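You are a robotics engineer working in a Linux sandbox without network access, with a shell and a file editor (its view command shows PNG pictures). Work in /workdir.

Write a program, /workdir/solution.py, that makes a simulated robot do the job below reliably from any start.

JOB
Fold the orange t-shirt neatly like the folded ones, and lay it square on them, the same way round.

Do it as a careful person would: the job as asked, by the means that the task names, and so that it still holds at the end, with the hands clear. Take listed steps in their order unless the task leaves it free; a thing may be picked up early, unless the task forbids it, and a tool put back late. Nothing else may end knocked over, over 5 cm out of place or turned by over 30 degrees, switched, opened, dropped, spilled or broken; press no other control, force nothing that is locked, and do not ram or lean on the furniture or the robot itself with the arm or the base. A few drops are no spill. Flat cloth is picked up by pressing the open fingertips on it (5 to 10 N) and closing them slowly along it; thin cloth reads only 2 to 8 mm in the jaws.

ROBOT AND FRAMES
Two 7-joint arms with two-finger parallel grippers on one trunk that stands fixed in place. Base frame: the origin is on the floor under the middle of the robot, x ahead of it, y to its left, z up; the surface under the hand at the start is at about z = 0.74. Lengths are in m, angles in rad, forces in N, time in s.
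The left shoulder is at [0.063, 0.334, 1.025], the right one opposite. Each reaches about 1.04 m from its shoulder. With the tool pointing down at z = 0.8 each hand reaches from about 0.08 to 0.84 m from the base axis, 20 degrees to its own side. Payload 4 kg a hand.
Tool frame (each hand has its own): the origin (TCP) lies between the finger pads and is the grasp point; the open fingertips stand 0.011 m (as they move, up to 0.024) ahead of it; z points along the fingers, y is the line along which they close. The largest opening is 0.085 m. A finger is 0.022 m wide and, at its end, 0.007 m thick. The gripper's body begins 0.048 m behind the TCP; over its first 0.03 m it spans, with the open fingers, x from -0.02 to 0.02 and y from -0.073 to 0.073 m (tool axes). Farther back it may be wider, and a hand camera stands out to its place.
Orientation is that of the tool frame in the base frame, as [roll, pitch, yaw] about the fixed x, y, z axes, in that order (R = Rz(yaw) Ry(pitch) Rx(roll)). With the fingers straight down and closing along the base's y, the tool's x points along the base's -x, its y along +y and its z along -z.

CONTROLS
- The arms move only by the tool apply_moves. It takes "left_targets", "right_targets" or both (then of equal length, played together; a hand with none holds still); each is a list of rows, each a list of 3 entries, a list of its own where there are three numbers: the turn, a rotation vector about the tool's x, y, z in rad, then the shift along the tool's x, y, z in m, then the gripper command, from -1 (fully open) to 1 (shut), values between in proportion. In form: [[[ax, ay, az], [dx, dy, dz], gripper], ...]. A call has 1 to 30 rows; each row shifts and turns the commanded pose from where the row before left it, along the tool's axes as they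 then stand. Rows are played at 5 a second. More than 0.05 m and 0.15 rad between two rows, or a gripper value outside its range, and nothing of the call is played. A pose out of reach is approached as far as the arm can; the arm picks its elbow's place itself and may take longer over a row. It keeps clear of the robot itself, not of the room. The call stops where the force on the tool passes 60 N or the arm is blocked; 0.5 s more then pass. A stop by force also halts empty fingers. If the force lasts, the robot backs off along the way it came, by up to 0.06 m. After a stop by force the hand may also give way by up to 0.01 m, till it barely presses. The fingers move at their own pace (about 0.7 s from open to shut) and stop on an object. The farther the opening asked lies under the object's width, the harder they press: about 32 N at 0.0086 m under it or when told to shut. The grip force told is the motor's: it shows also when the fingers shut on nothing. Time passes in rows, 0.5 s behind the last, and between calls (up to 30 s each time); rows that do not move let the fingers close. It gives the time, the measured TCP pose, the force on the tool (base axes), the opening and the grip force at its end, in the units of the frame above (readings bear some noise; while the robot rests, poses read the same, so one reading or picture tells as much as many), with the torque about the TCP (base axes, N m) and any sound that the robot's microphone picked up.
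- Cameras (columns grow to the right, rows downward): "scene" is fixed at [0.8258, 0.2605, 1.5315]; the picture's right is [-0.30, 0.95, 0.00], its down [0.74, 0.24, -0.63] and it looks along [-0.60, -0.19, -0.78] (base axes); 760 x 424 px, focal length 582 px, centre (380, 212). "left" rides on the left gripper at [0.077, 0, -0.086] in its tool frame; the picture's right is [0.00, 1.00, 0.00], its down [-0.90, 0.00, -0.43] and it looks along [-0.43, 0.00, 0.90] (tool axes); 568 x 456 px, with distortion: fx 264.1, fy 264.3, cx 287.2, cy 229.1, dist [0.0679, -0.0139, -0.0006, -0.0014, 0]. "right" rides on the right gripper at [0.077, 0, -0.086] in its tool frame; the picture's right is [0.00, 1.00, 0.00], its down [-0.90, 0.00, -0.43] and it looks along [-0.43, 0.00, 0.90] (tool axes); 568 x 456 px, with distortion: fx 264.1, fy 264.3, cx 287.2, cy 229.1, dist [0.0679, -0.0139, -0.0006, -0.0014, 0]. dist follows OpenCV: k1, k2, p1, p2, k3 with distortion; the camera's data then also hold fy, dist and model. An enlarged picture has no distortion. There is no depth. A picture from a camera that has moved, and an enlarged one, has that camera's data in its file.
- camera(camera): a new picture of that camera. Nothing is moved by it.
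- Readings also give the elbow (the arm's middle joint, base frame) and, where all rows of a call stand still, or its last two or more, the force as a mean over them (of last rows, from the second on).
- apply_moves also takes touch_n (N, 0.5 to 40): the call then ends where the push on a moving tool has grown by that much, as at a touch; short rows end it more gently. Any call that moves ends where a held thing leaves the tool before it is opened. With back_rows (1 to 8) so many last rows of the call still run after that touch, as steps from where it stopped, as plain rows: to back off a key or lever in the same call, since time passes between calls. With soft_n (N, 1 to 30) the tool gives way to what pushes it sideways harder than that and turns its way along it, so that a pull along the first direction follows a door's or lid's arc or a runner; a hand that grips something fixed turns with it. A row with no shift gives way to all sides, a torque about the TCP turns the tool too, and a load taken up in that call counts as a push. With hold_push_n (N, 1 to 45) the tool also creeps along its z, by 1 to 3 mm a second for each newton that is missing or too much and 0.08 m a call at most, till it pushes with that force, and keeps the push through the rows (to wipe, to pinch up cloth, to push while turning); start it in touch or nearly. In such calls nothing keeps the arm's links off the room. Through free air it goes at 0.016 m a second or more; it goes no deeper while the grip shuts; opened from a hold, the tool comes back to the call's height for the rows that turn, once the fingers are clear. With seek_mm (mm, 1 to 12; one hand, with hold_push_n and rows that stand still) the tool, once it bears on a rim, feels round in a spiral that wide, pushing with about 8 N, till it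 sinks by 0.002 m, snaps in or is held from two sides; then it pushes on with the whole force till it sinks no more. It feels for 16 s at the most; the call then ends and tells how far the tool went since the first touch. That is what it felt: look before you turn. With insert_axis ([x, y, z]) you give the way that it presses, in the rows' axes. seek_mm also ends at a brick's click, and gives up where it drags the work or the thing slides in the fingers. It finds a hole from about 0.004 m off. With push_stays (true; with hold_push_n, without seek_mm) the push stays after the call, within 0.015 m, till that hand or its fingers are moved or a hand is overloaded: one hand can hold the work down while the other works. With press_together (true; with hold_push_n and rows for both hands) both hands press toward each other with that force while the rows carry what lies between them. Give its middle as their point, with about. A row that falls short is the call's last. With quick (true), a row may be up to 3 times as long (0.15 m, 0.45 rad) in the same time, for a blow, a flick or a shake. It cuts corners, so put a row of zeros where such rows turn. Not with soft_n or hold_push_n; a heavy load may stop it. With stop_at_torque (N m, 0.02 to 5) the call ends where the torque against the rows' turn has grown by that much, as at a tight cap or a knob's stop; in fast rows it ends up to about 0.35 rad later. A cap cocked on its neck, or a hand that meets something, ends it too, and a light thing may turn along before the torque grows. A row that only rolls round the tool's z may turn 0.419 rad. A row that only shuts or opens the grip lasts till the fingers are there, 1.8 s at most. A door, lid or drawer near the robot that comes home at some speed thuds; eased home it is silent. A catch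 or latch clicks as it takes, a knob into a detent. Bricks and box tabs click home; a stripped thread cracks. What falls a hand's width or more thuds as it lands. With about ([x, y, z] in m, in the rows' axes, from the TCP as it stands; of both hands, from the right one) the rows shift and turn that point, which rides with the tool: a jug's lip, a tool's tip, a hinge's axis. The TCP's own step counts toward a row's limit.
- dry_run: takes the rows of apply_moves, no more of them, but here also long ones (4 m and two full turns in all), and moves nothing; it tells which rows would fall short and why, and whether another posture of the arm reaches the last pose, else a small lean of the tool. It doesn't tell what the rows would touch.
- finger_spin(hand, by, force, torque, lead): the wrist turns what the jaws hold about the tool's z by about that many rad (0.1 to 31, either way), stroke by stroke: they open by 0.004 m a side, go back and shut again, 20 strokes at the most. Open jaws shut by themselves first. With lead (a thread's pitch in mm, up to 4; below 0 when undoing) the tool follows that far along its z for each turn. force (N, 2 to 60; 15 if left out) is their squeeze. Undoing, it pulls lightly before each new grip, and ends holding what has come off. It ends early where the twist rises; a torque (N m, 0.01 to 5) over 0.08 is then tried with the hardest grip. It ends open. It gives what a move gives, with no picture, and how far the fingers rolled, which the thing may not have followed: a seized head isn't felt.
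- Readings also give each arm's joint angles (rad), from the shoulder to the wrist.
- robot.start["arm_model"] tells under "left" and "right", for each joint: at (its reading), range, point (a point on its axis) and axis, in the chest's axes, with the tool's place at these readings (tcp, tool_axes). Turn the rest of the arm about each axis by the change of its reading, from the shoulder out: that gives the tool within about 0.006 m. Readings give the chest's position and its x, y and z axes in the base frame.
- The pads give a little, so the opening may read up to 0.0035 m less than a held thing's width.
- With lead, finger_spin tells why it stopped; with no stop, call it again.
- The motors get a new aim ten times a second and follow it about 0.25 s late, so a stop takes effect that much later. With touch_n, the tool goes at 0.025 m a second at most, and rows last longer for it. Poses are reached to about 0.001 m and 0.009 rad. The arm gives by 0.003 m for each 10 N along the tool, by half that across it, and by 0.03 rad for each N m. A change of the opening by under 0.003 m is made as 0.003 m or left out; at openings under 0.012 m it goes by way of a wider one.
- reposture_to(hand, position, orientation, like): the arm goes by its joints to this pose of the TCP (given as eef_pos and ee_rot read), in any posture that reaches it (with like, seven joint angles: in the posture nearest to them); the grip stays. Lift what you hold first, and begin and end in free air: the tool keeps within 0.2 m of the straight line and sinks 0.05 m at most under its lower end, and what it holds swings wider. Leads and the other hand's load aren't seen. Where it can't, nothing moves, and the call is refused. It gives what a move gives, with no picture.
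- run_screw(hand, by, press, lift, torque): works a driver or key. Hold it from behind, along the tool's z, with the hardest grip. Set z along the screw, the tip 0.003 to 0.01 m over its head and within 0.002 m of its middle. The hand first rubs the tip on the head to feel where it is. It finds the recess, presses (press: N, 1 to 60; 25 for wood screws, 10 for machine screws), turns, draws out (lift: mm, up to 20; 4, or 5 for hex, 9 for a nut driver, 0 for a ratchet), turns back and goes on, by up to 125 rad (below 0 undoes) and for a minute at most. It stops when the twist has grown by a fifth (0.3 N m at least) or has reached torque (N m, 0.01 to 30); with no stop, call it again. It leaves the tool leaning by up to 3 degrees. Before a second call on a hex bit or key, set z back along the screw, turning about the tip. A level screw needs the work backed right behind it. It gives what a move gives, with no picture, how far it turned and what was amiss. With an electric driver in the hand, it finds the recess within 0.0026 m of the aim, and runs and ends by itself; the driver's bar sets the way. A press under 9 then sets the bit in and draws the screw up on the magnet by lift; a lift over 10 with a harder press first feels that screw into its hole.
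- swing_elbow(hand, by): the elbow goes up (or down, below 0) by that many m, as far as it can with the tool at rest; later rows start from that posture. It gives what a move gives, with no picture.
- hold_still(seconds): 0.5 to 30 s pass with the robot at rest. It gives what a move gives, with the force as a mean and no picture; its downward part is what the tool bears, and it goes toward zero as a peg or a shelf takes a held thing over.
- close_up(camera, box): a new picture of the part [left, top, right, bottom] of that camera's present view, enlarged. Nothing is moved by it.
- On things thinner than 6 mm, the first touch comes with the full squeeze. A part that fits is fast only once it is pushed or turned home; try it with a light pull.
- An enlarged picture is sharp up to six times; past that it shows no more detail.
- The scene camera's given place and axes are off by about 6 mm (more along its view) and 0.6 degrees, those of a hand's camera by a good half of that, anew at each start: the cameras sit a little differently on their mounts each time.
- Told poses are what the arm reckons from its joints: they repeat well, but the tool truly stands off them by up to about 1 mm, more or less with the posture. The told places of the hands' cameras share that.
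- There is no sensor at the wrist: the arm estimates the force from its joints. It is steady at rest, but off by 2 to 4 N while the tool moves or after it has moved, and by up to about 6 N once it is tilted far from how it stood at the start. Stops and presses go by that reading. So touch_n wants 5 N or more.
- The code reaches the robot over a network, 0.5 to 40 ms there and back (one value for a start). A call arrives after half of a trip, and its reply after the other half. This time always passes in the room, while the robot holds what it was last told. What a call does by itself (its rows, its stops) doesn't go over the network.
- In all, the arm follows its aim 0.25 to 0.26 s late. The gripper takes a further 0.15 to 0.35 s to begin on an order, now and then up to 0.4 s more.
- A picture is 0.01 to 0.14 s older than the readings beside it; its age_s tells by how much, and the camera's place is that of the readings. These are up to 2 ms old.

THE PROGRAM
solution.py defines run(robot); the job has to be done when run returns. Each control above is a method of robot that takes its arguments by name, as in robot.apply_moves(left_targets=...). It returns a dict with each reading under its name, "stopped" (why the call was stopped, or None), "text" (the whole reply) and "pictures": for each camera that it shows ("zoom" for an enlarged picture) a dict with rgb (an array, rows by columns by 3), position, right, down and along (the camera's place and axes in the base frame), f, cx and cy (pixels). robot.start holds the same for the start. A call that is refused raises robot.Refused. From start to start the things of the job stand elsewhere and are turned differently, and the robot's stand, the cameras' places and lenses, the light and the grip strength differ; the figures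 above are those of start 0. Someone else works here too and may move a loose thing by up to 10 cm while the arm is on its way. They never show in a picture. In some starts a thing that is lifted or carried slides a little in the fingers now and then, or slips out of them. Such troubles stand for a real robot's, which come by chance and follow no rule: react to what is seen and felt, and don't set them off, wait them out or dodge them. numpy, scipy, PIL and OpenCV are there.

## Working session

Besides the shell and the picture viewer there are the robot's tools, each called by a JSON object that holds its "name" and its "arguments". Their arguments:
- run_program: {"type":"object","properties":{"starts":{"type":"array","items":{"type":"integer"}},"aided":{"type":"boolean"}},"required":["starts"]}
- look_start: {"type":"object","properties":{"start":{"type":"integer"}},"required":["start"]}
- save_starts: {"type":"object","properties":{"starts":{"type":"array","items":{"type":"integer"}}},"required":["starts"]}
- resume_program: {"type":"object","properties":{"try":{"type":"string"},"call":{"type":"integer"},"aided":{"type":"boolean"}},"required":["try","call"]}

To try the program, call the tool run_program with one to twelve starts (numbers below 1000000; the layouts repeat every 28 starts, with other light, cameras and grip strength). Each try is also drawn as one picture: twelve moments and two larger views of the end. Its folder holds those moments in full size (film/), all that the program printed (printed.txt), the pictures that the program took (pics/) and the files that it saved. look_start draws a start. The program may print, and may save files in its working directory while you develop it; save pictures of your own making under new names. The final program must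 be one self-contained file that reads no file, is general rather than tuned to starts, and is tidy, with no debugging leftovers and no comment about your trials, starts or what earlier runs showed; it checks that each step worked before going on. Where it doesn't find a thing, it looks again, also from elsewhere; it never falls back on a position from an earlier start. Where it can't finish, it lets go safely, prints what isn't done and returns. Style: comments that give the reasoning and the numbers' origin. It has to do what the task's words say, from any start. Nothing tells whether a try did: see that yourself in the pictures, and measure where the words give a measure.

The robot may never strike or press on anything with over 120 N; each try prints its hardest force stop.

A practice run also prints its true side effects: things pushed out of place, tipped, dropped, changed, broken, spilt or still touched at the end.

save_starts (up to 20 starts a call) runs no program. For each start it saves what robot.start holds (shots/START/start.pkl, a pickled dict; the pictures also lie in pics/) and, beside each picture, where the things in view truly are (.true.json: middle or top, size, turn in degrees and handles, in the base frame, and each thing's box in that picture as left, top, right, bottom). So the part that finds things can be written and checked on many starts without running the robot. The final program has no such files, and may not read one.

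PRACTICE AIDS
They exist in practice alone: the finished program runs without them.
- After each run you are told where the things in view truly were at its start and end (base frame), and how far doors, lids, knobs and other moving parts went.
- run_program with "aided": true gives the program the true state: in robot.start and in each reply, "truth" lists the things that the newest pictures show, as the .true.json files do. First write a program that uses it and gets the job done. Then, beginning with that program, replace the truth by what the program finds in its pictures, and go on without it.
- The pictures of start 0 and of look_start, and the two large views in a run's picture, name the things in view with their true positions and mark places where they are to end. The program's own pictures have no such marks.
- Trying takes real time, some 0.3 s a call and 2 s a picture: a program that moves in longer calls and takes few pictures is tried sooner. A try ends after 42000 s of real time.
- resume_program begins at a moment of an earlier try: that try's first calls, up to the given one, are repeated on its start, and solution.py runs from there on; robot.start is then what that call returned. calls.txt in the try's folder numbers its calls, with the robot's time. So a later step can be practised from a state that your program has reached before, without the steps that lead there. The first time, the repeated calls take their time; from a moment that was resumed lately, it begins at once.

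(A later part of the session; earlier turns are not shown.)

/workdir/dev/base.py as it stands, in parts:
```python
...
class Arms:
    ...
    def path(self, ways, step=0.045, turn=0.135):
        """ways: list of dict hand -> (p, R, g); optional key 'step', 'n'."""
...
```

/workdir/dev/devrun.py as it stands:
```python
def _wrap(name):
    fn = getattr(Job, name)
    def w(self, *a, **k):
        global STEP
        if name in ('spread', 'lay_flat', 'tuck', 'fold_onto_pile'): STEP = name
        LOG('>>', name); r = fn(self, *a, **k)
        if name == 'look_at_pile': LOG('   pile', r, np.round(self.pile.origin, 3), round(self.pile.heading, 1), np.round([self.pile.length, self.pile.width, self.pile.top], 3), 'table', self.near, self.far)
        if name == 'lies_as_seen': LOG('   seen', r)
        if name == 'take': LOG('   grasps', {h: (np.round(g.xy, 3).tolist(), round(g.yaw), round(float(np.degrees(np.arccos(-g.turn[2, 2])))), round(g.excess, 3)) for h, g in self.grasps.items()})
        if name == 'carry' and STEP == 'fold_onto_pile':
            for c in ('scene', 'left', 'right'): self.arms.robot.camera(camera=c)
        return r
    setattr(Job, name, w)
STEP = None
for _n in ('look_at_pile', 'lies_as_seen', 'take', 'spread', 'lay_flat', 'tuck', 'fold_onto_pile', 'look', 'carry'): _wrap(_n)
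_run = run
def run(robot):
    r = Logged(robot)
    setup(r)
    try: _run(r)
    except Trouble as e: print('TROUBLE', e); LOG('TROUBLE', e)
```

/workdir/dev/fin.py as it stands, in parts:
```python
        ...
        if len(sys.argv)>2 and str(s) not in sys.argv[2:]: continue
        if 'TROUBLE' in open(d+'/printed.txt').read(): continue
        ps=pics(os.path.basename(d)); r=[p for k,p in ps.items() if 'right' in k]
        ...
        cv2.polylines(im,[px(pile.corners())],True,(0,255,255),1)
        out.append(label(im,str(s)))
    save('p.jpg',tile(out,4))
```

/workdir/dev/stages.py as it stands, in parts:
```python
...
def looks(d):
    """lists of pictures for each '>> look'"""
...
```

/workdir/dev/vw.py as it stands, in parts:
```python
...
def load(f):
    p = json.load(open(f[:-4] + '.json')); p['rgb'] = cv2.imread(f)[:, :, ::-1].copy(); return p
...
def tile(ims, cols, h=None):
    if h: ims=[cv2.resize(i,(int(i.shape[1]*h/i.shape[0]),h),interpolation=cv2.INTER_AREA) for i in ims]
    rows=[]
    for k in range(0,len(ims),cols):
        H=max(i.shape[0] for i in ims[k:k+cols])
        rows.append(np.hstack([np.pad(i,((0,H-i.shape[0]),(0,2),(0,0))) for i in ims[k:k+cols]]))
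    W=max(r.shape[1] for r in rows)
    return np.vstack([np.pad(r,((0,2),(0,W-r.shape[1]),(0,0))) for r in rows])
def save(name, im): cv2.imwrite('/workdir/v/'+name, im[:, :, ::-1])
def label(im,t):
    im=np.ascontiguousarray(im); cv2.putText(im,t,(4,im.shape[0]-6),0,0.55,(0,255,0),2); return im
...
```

{"name": "run_program", "arguments": {"starts": [3,1,6,8,2,7,12,4,9,21,5,10], "aided": true}}

```text
start 3: the program ran to its end; ended at 236 s after 124 calls; force stops 0; side effects: none; picture: runs/020_start3/film.png
truly, at the start (base frame, m): orange t-shirt middle [0.537, 0.101, 0.764], its own corners (two of the hem, then the upper outer ends) [[0.396, 0.212, 0.742], [0.325, 0.129, 0.755], [0.567, -0.093, 0.741], [0.478, 0.197, 0.775]], the middle of its top edge [0.69, 0.081, 0.742], 27% lying open; folded orange t-shirt middle [0.581, -0.318, 0.769], turned -87.0 degrees; folded orange t-shirt middle [0.586, -0.323, 0.749], turned -89.0 degrees
truly, at the end (base frame, m): orange t-shirt middle [0.591, -0.335, 0.795], its own corners (two of the hem, then the upper outer ends) [[0.686, -0.202, 0.784], [0.677, -0.41, 0.781], [0.693, -0.406, 0.801], [0.655, -0.259, 0.784]], the middle of its top edge [0.778, -0.323, 0.8], 33% lying open; folded orange t-shirt middle [0.581, -0.318, 0.769], turned -87.0 degrees

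start 1: the program crashed; ended at 215 s after 110 calls; force stops 0; side effects: crew tee is still touched; picture: runs/020_start1/film.png
truly, at the start (base frame, m): orange t-shirt middle [0.484, 0.097, 0.764], its own corners (two of the hem, then the upper outer ends) [[0.349, 0.215, 0.742], [0.273, 0.135, 0.755], [0.505, -0.099, 0.741], [0.429, 0.195, 0.775]], the middle of its top edge [0.636, 0.069, 0.742], 27% lying open; folded orange t-shirt middle [0.534, -0.328, 0.769], turned -98.0 degrees; folded orange t-shirt middle [0.538, -0.339, 0.749], turned -100.0 degrees
truly, at the end (base frame, m): orange t-shirt middle [0.596, 0.105, 0.75], its own corners (two of the hem, then the upper outer ends) [[0.263, 0.216, 0.742], [0.266, 0.067, 0.742], [0.757, 0.054, 0.741], [0.755, 0.189, 0.741]], the middle of its top edge [0.896, 0.101, 0.742], 53% lying open; folded orange t-shirt middle [0.534, -0.328, 0.769], turned -98.0 degrees; folded orange t-shirt middle [0.538, -0.339, 0.749], turned -100.0 degrees
solution.py:919: RuntimeWarning: invalid value encountered in arccos
  if name == 'take': LOG('   grasps', {h: (np.round(g.xy, 3).tolist(), round(g.yaw), round(float(np.degrees(np.arccos(-g.turn[2, 2])))), round(g.excess, 3)) for h, g in self.grasps.items()})
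Traceback (most recent call last):
  File "solution.py", line 930, in run
    try: _run(r)
         ~~~~^^^
  File "solution.py", line 877, in run
    Job(robot).do()
    ~~~~~~~~~~~~~^^
  File "solution.py", line 872, in do
    self.fold_onto_pile()
    ~~~~~~~~~~~~~~~~~~~^^
  File "solution.py", line 916, in w
    LOG('>>', name); r = fn(self, *a, **k)
                         ~~^^^^^^^^^^^^^^^
  File "solution.py", line 816, in fold_onto_pile
    self.take(plan, 0.045)
    ~~~~~~~~~^^^^^^^^^^^^^
  File "solution.py", line 919, in w
    if name == 'take': LOG('   grasps', {h: (np.round(g.xy, 3).tolist(), round(g.yaw), round(float(np.degrees(np.arccos(-g.turn[2, 2])))), round(g.excess, 3)) for h, g in self.grasps.items()})
                                                                                       ~~~~~^^^^^^^^^^^^^^^^^^^^^^^^^^^^^^^^^^^^^^^^^^^^^
ValueError: cannot convert float NaN to integer

start 6: the program ran to its end; ended at 167 s after 82 calls; force stops 0; side effects: none; picture: runs/020_start6/film.png
truly, at the start (base frame, m): orange t-shirt middle [0.519, 0.134, 0.764], its own corners (two of the hem, then the upper outer ends) [[0.373, 0.24, 0.742], [0.305, 0.153, 0.755], [0.557, -0.059, 0.741], [0.455, 0.227, 0.775]], the middle of its top edge [0.672, 0.121, 0.742], 27% lying open; folded orange t-shirt middle [0.578, -0.305, 0.769], turned -73.0 degrees; folded orange t-shirt middle [0.582, -0.311, 0.749], turned -76.0 degrees
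truly, at the end (base frame, m): orange t-shirt middle [0.655, 0.179, 0.749], its own corners (two of the hem, then the upper outer ends) [[0.312, 0.322, 0.742], [0.306, 0.065, 0.744], [0.845, 0.085, 0.741], [0.792, 0.404, 0.741]], the middle of its top edge [0.945, 0.118, 0.742], 65% lying open; folded orange t-shirt middle [0.578, -0.305, 0.769], turned -73.0 degrees
TROUBLE the right side is not folded under

start 8: the program ran to its end; ended at 101 s after 53 calls; force stops 0; side effects: crew tee is still touched; picture: runs/020_start8/film.png
truly, at the start (base frame, m): orange t-shirt middle [0.559, 0.165, 0.764], its own corners (two of the hem, then the upper outer ends) [[0.399, 0.246, 0.742], [0.345, 0.15, 0.755], [0.627, -0.02, 0.741], [0.482, 0.247, 0.775]], the middle of its top edge [0.713, 0.175, 0.742], 27% lying open; folded orange t-shirt middle [0.524, -0.279, 0.769], turned -92.0 degrees; folded orange t-shirt middle [0.529, -0.29, 0.749], turned -95.0 degrees
truly, at the end (base frame, m): orange t-shirt middle [0.568, 0.386, 0.949], its own corners (two of the hem, then the upper outer ends) [[0.565, 0.361, 1.358], [0.46, 0.516, 0.99], [0.448, 0.259, 0.741], [0.62, 0.513, 0.875]], the middle of its top edge [0.675, 0.354, 0.742], 19% lying open
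TROUBLE stopped in row 11 (right hand): the held thing left the tool; the commanded pose is now the measured one

start 2: the program ran to its end; ended at 164 s after 80 calls; force stops 0; side effects: none; picture: runs/020_start2/film.png
truly, at the start (base frame, m): orange t-shirt middle [0.569, 0.114, 0.764], its own corners (two of the hem, then the upper outer ends) [[0.41, 0.195, 0.742], [0.355, 0.1, 0.755], [0.636, -0.071, 0.741], [0.492, 0.196, 0.775]], the middle of its top edge [0.723, 0.124, 0.742], 27% lying open; folded orange t-shirt middle [0.58, -0.353, 0.769], turned -73.0 degrees; folded orange t-shirt middle [0.584, -0.359, 0.749], turned -76.0 degrees
truly, at the end (base frame, m): orange t-shirt middle [0.662, 0.148, 0.748], its own corners (two of the hem, then the upper outer ends) [[0.337, 0.308, 0.741], [0.311, 0.047, 0.735], [0.844, 0.036, 0.741], [0.86, 0.38, 0.775]], the middle of its top edge [0.944, 0.09, 0.742], 67% lying open; folded orange t-shirt middle [0.58, -0.353, 0.769], turned -73.0 degrees
TROUBLE the right side is not folded under

start 7: the program ran to its end; ended at 246 s after 124 calls; force stops 0; side effects: none; picture: runs/020_start7/film.png
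truly, at the start (base frame, m): orange t-shirt middle [0.573, 0.064, 0.764], its own corners (two of the hem, then the upper outer ends) [[0.424, 0.164, 0.742], [0.359, 0.075, 0.755], [0.618, -0.127, 0.741], [0.507, 0.155, 0.775]], the middle of its top edge [0.727, 0.057, 0.742], 27% lying open; folded orange t-shirt middle [0.539, -0.369, 0.769], turned -87.0 degrees; folded orange t-shirt middle [0.544, -0.374, 0.749], turned -89.0 degrees
truly, at the end (base frame, m): orange t-shirt middle [0.535, -0.399, 0.791], its own corners (two of the hem, then the upper outer ends) [[0.682, -0.24, 0.781], [0.666, -0.526, 0.759], [0.622, -0.55, 0.741], [0.643, -0.291, 0.795]], the middle of its top edge [0.705, -0.43, 0.783], 34% lying open; folded orange t-shirt middle [0.539, -0.369, 0.769], turned -87.0 degrees

start 12: the program ran to its end; ended at 237 s after 124 calls; force stops 0; side effects: none; picture: runs/020_start12/film.png
truly, at the start (base frame, m): orange t-shirt middle [0.484, 0.038, 0.764], its own corners (two of the hem, then the upper outer ends) [[0.342, 0.148, 0.742], [0.271, 0.064, 0.755], [0.516, -0.156, 0.741], [0.424, 0.133, 0.775]], the middle of its top edge [0.637, 0.02, 0.742], 27% lying open; folded orange t-shirt middle [0.505, -0.408, 0.769], turned -102.0 degrees; folded orange t-shirt middle [0.506, -0.414, 0.749], turned -105.0 degrees
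truly, at the end (base frame, m): orange t-shirt middle [0.486, -0.424, 0.795], its own corners (two of the hem, then the upper outer ends) [[0.638, -0.379, 0.788], [0.595, -0.538, 0.792], [0.61, -0.465, 0.792], [0.551, -0.411, 0.788]], the middle of its top edge [0.665, -0.463, 0.781], 30% lying open; folded orange t-shirt middle [0.505, -0.408, 0.769], turned -102.0 degrees

start 4: the program ran to its end; ended at 233 s after 124 calls; force stops 0; side effects: none; picture: runs/020_start4/film.png
truly, at the start (base frame, m): orange t-shirt middle [0.478, 0.056, 0.764], its own corners (two of the hem, then the upper outer ends) [[0.327, 0.153, 0.742], [0.264, 0.064, 0.754], [0.526, -0.135, 0.741], [0.41, 0.145, 0.775]], the middle of its top edge [0.632, 0.05, 0.742], 27% lying open; folded orange t-shirt middle [0.488, -0.363, 0.769], turned -76.0 degrees
truly, at the end (base frame, m): orange t-shirt middle [0.483, -0.373, 0.797], its own corners (two of the hem, then the upper outer ends) [[0.587, -0.236, 0.782], [0.616, -0.423, 0.795], [0.583, -0.4, 0.797], [0.562, -0.316, 0.788]], the middle of its top edge [0.669, -0.376, 0.785], 30% lying open; folded orange t-shirt middle [0.488, -0.363, 0.769], turned -76.0 degrees

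start 9: the program ran to its end; ended at 237 s after 124 calls; force stops 0; side effects: none; picture: runs/020_start9/film.png
truly, at the start (base frame, m): orange t-shirt middle [0.509, 0.091, 0.764], its own corners (two of the hem, then the upper outer ends) [[0.37, 0.203, 0.742], [0.297, 0.121, 0.755], [0.538, -0.104, 0.741], [0.451, 0.187, 0.775]], the middle of its top edge [0.662, 0.07, 0.742], 27% lying open; folded orange t-shirt middle [0.489, -0.334, 0.769], turned -78.0 degrees; folded orange t-shirt middle [0.494, -0.334, 0.749], turned -81.0 degrees
truly, at the end (base frame, m): orange t-shirt middle [0.478, -0.349, 0.796], its own corners (two of the hem, then the upper outer ends) [[0.577, -0.205, 0.79], [0.595, -0.402, 0.788], [0.577, -0.349, 0.797], [0.558, -0.271, 0.786]], the middle of its top edge [0.668, -0.336, 0.781], 31% lying open; folded orange t-shirt middle [0.489, -0.334, 0.769], turned -78.0 degrees

start 21: the program ran to its end; ended at 239 s after 124 calls; force stops 0; side effects: none; picture: runs/020_start21/film.png
truly, at the start (base frame, m): orange t-shirt middle [0.49, -0.027, 0.764], its own corners (two of the hem, then the upper outer ends) [[0.34, 0.071, 0.742], [0.276, -0.019, 0.755], [0.537, -0.218, 0.741], [0.422, 0.063, 0.775]], the middle of its top edge [0.644, -0.033, 0.742], 27% lying open; folded orange t-shirt middle [0.507, -0.449, 0.769], turned -103.0 degrees; folded orange t-shirt middle [0.509, -0.454, 0.749], turned -105.0 degrees
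truly, at the end (base frame, m): orange t-shirt middle [0.483, -0.473, 0.791], its own corners (two of the hem, then the upper outer ends) [[0.639, -0.348, 0.784], [0.549, -0.648, 0.742], [0.569, -0.618, 0.778], [0.574, -0.392, 0.785]], the middle of its top edge [0.667, -0.51, 0.781], 33% lying open; folded orange t-shirt middle [0.507, -0.449, 0.769], turned -103.0 degrees

start 5: the program ran to its end; ended at 247 s after 125 calls; force stops 0; side effects: none; picture: runs/020_start5/film.png
truly, at the start (base frame, m): orange t-shirt middle [0.523, 0.101, 0.764], its own corners (two of the hem, then the upper outer ends) [[0.372, 0.198, 0.742], [0.309, 0.108, 0.755], [0.572, -0.09, 0.741], [0.455, 0.19, 0.775]], the middle of its top edge [0.677, 0.096, 0.742], 27% lying open; folded orange t-shirt middle [0.515, -0.341, 0.769], turned -88.0 degrees; folded orange t-shirt middle [0.52, -0.347, 0.749], turned -90.0 degrees
truly, at the end (base frame, m): orange t-shirt middle [0.506, -0.343, 0.796], its own corners (two of the hem, then the upper outer ends) [[0.639, -0.178, 0.742], [0.599, -0.428, 0.783], [0.579, -0.424, 0.81], [0.554, -0.269, 0.792]], the middle of its top edge [0.682, -0.314, 0.797], 33% lying open; folded orange t-shirt middle [0.515, -0.341, 0.769], turned -88.0 degrees

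start 10: the program ran to its end; ended at 230 s after 124 calls; force stops 0; side effects: none; picture: runs/020_start10/film.png
truly, at the start (base frame, m): orange t-shirt middle [0.55, 0.036, 0.764], its own corners (two of the hem, then the upper outer ends) [[0.4, 0.134, 0.742], [0.336, 0.044, 0.755], [0.598, -0.155, 0.741], [0.482, 0.126, 0.775]], the middle of its top edge [0.704, 0.03, 0.742], 27% lying open; folded orange t-shirt middle [0.571, -0.409, 0.769], turned -99.0 degrees; folded orange t-shirt middle [0.574, -0.419, 0.749], turned -101.0 degrees
truly, at the end (base frame, m): orange t-shirt middle [0.55, -0.405, 0.789], its own corners (two of the hem, then the upper outer ends) [[0.722, -0.325, 0.783], [0.649, -0.567, 0.792], [0.648, -0.526, 0.791], [0.647, -0.342, 0.793]], the middle of its top edge [0.736, -0.406, 0.781], 34% lying open; folded orange t-shirt middle [0.571, -0.409, 0.769], turned -99.0 degrees
```

```bash
cd /workdir; sed -i 's/np.arccos(-g.turn\[2, 2\])/np.arccos(min(1, -g.turn[2, 2]))/' dev/devrun.py; python - <<'E'
p='dev/fin.py'; s=open(p).read()
s=s.replace("if 'TROUBLE' in open(d+'/printed.txt').read(): continue","if re.search('TROUBLE|Traceback',open(d+'/printed.txt').read()): continue")
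s=s.replace("label(im,str(s))","label(im,str(s)+' '+' '.join(open(d+'/log.txt').readline().split()[2:8] if 'variant' in open(d+'/log.txt').readline() else []))")
open(p,'w').write(s)
E
python dev/fin.py 020; cp v/p.jpg v/a.jpg; python dev/stages.py 020 3; cp v/p.jpg v/b.jpg; for s in 3 8 1 6 2 7 12 4 9 21 5 10; do echo $s; awk '/>> lay_flat/{f=1} />> tuck/{f=0} f' runs/020_start$s/log.txt | grep -A4 '>> carry' | grep -E '^#' | cut -c1-230; done
```

```text
3
#53 [ 2369s] t=104.2 apply23 l [0.864, 0.306, 1.299] w=0.0035 F=[-1.4, -3.8, 0.6] r [0.864, -0.103, 1.298] w=0.0035 F=[-0.6, 0.6, 1.2] 
#54 [ 2562s] t=108.5 apply18 l [0.31, 0.305, 0.79] w=0.0035 F=[-0.5, -2.6, -0.1] r [0.316, -0.095, 0.791] w=0.0035 F=[-0.3, 3.1, 0.1] 
#55 [ 2618s] t=110.5 apply7 l [0.284, 0.306, 0.849] w=0.0347 F=[-0.1, -2.3, 1.5] r [0.288, -0.097, 0.849] w=0.0355 F=[-1.4, -0.4, 1.5] 
8
#53 [ 2101s] t=101.4 apply23 l [0.532, 0.342, 1.37] w=0.0044 F=[0.5, 0.2, 0.6] r [0.534, -0.07, 1.369] w=0.0004 F=[2.1, 0.2, 0.0] ['stopped in row 11 (right hand): the held thing left the tool; the commanded pose is now the measur
1
#53 [ 2382s] t=102.8 apply30 l [0.859, 0.313, 1.3] w=0.0023 F=[-1.7, 1.5, -2.5] r [0.86, -0.102, 1.299] w=0.0036 F=[2.3, 0.9, 0.4] 
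#54 [ 2603s] t=107.3 apply20 l [0.26, 0.308, 0.792] w=0.0023 F=[1.4, -2.0, -0.3] r [0.265, -0.095, 0.79] w=0.0036 F=[1.8, 2.6, 0.5] 
#55 [ 2658s] t=109.8 apply6 l [0.235, 0.309, 0.85] w=0.0353 F=[-0.2, 0.0, -0.2] r [0.24, -0.095, 0.848] w=0.0356 F=[1.9, 0.7, 0.6] 
6
#54 [ 2313s] t=107.0 apply22 l [0.847, 0.354, 1.3] w=0.0025 F=[-3.0, -7.7, -0.1] r [0.846, -0.051, 1.299] w=0.004 F=[1.4, 11.2, -2.9] 
#55 [ 2490s] t=111.2 apply18 l [0.31, 0.354, 0.79] w=0.0025 F=[-0.3, -5.9, 0.9] r [0.315, -0.043, 0.792] w=0.004 F=[2.2, 6.5, -0.8] 
#56 [ 2554s] t=113.7 apply6 l [0.285, 0.355, 0.848] w=0.0352 F=[-1.0, -2.2, -0.8] r [0.288, -0.046, 0.849] w=0.0352 F=[0.4, 1.9, -1.1] 
2
#53 [ 2517s] t=110.9 apply23 l [0.864, 0.313, 1.3] w=0.0027 F=[-0.3, 0.8, -0.1] r [0.864, -0.102, 1.296] w=0.004 F=[0.1, 2.5, -0.2] 
#54 [ 2703s] t=115.1 apply18 l [0.321, 0.308, 0.788] w=0.0027 F=[-0.1, 0.0, -0.2] r [0.32, -0.096, 0.79] w=0.004 F=[1.0, 1.6, 0.7] 
#55 [ 2770s] t=117.1 apply7 l [0.296, 0.309, 0.848] w=0.0349 F=[0.4, 1.3, -0.7] r [0.296, -0.096, 0.85] w=0.0349 F=[-0.9, -1.0, -0.4] 
7
#53 [ 2377s] t=106.7 apply22 l [0.865, 0.295, 1.298] w=0.004 F=[0.0, -3.4, -3.4] r [0.864, -0.118, 1.296] w=0.0035 F=[-5.7, 2.3, 5.2] 
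#54 [ 2596s] t=111.7 apply18 l [0.321, 0.291, 0.788] w=0.004 F=[-0.8, -1.4, 1.9] r [0.32, -0.114, 0.79] w=0.0035 F=[-1.3, 2.7, -1.1] 
#55 [ 2675s] t=113.8 apply7 l [0.296, 0.291, 0.849] w=0.0352 F=[0.0, 0.9, 0.2] r [0.294, -0.114, 0.849] w=0.0348 F=[-2.3, -0.5, -0.4] 
12
#53 [ 2393s] t=106.5 apply30 l [0.869, 0.296, 1.298] w=0.0041 F=[0.8, 0.8, 2.5] r [0.869, -0.122, 1.297] w=0.0036 F=[1.7, 1.5, -2.5] 
#54 [ 2622s] t=111.3 apply21 l [0.254, 0.295, 0.791] w=0.0041 F=[-0.4, 0.1, 0.7] r [0.258, -0.116, 0.789] w=0.0036 F=[2.7, 0.6, 1.1] 
#55 [ 2679s] t=113.4 apply7 l [0.229, 0.296, 0.852] w=0.0352 F=[-1.5, -0.3, -1.6] r [0.234, -0.116, 0.849] w=0.0355 F=[1.2, 0.3, -0.2] 
4
#53 [ 2365s] t=104.6 apply30 l [0.863, 0.301, 1.298] w=0.0036 F=[0.2, -0.1, 1.7] r [0.863, -0.115, 1.297] w=0.0036 F=[2.6, 1.9, -0.5] 
#54 [ 2596s] t=109.5 apply21 l [0.257, 0.295, 0.789] w=0.0032 F=[0.6, 0.2, 0.9] r [0.26, -0.105, 0.79] w=0.0036 F=[0.3, 0.9, -2.5] 
#55 [ 2658s] t=111.2 apply6 l [0.231, 0.295, 0.85] w=0.0352 F=[1.8, 1.5, 1.2] r [0.235, -0.105, 0.85] w=0.0352 F=[-0.9, 0.7, -0.7] 
9
#53 [ 2411s] t=107.7 apply30 l [0.862, 0.311, 1.298] w=0.0029 F=[-0.4, -1.0, 1.3] r [0.862, -0.105, 1.295] w=0.0036 F=[3.0, 0.1, -1.5] 
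#54 [ 2649s] t=112.5 apply21 l [0.255, 0.313, 0.792] w=0.0029 F=[0.0, 0.2, -0.8] r [0.259, -0.093, 0.789] w=0.0036 F=[0.7, 1.5, -1.1] 
#55 [ 2709s] t=114.5 apply7 l [0.229, 0.314, 0.852] w=0.0348 F=[0.2, 0.9, -0.6] r [0.234, -0.094, 0.849] w=0.0348 F=[0.2, 1.1, -0.4] 
21
#53 [ 2432s] t=106.3 apply30 l [0.867, 0.293, 1.3] w=0.0031 F=[0.5, -1.5, -2.7] r [0.868, -0.117, 1.297] w=0.0028 F=[-1.0, 4.5, 0.3] 
#54 [ 2668s] t=111.1 apply21 l [0.256, 0.289, 0.791] w=0.0031 F=[-0.3, -2.2, -0.7] r [0.262, -0.114, 0.79] w=0.0028 F=[1.1, 2.5, -0.3] 
#55 [ 2725s] t=113.6 apply6 l [0.231, 0.289, 0.85] w=0.0353 F=[-0.6, 0.8, -0.1] r [0.235, -0.115, 0.849] w=0.0347 F=[-0.9, -0.2, 0.2] 
5
#53 [ 2412s] t=106.4 apply23 l [0.864, 0.292, 1.297] w=0.0024 F=[-1.0, -2.3, -1.5] r [0.865, -0.119, 1.297] w=0.0024 F=[1.6, 2.6, -3.2] 
#54 [ 2589s] t=110.7 apply18 l [0.307, 0.292, 0.79] w=0.0024 F=[-1.2, 0.5, 0.6] r [0.31, -0.111, 0.791] w=0.0024 F=[2.4, 1.2, -0.1] 
#55 [ 2647s] t=113.3 apply7 l [0.283, 0.293, 0.85] w=0.0355 F=[0.3, -0.8, -0.6] r [0.285, -0.111, 0.85] w=0.0353 F=[0.1, 1.0, -4.2] 
10
#53 [ 2304s] t=101.9 apply23 l [0.871, 0.293, 1.3] w=0.0032 F=[-0.9, -4.1, 2.1] r [0.871, -0.116, 1.297] w=0.0064 F=[-0.7, 3.1, -1.3] 
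#54 [ 2480s] t=106.1 apply18 l [0.308, 0.287, 0.791] w=0.0032 F=[0.9, 0.1, 2.2] r [0.312, -0.113, 0.79] w=0.0064 F=[0.3, 2.6, -1.0] 
#55 [ 2533s] t=108.7 apply6 l [0.285, 0.288, 0.849] w=0.0351 F=[-2.0, 2.0, 1.9] r [0.285, -0.113, 0.849] w=0.0351 F=[-0.4, -2.5, -0.5] 
```

View /workdir/v/a.jpg

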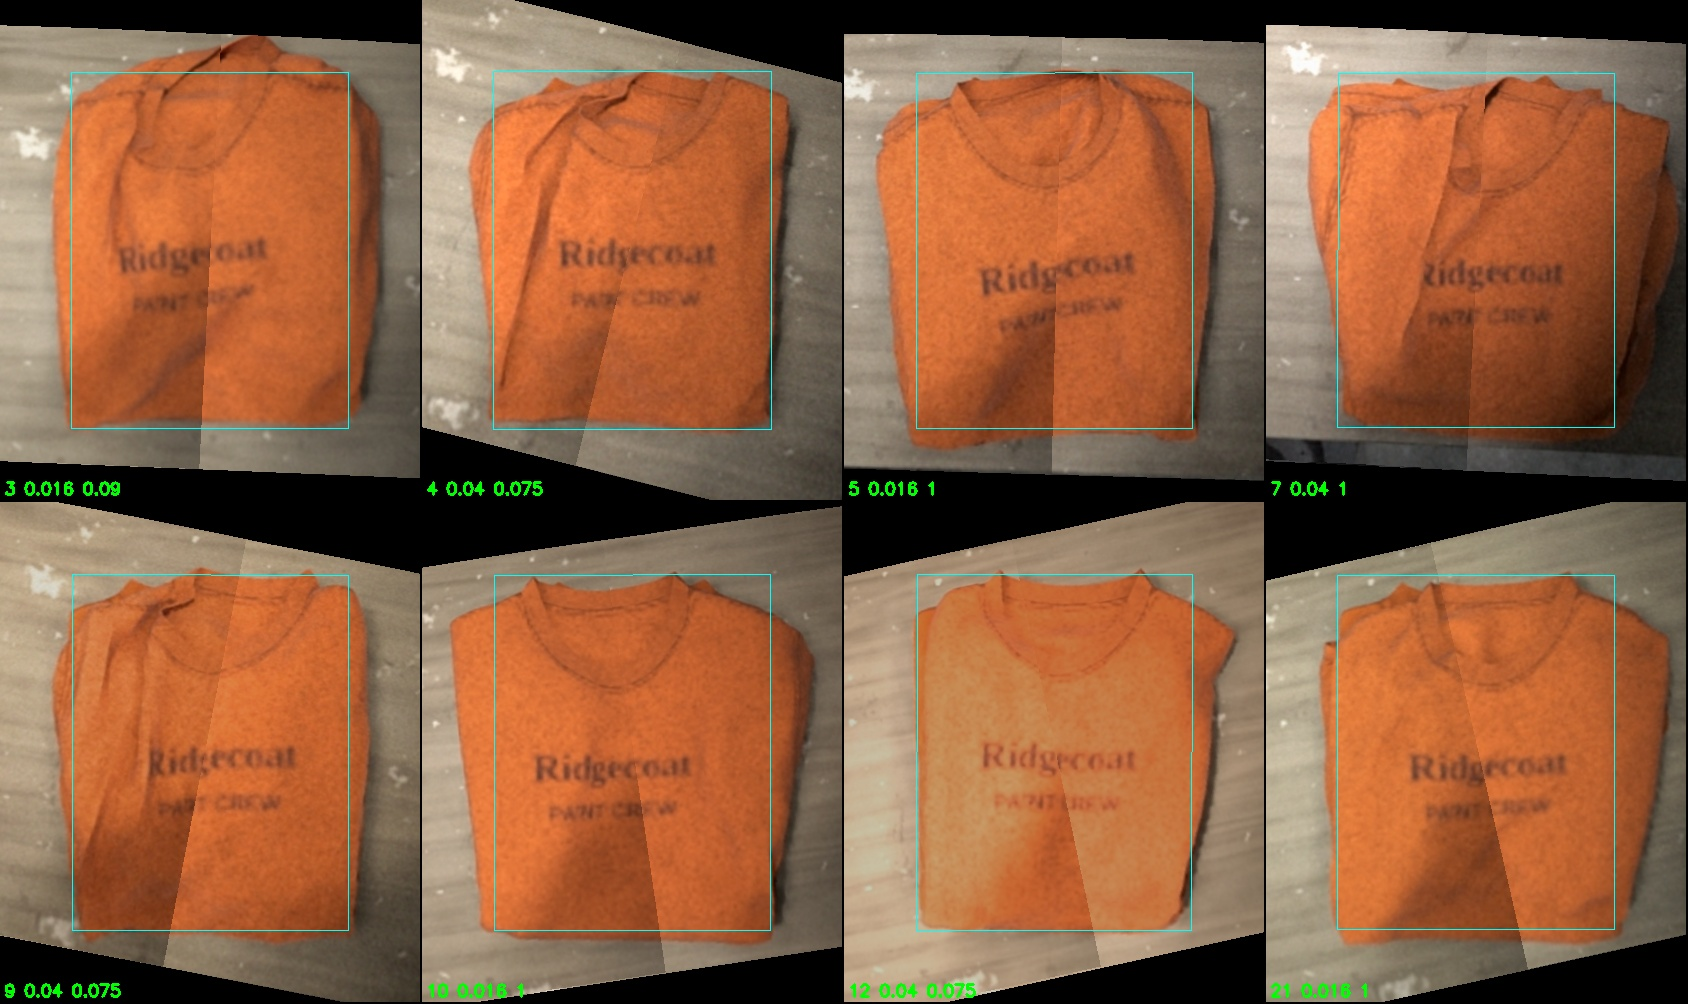

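View /workdir/v/b.jpg

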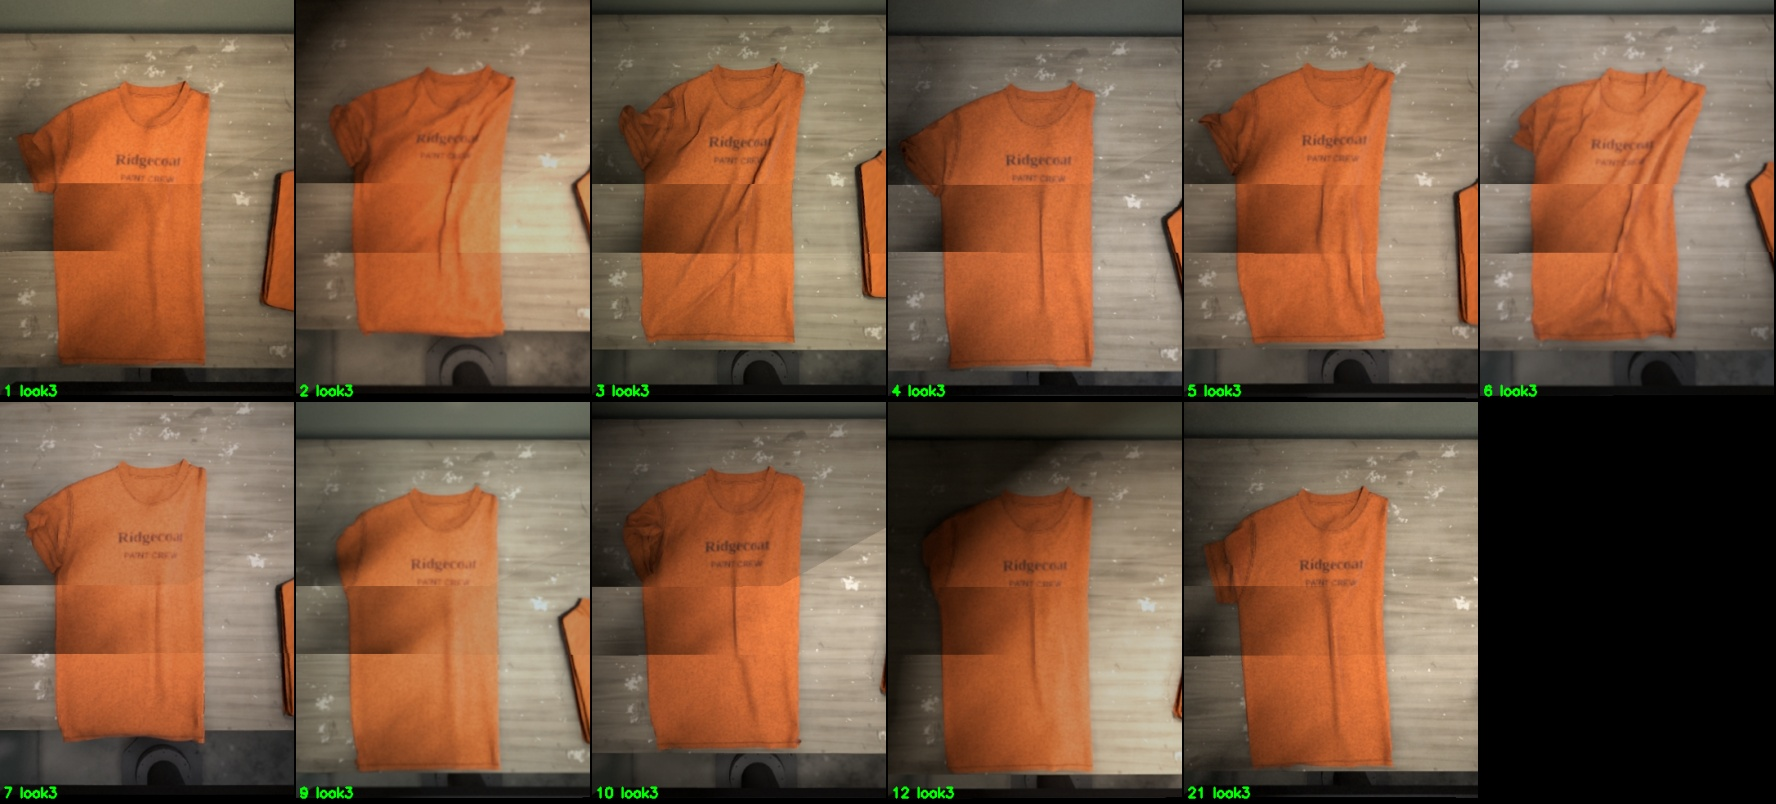

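```bash
cd /workdir; python - <<'E'
exec(open('/workdir/dev/stages.py').read().split("if __name__")[0])
out=[]
for s in (3,4,9,12,10,21):
    L=[c for n,c in looks(f'runs/020_start{s}') if n=='carry' and c]
    out+=[label(load(f)['rgb'],f'{s} {os.path.basename(f)}') for f in L[0]]
save('p.jpg',tile(out,6,290))
E
```

```text
(no output)
```

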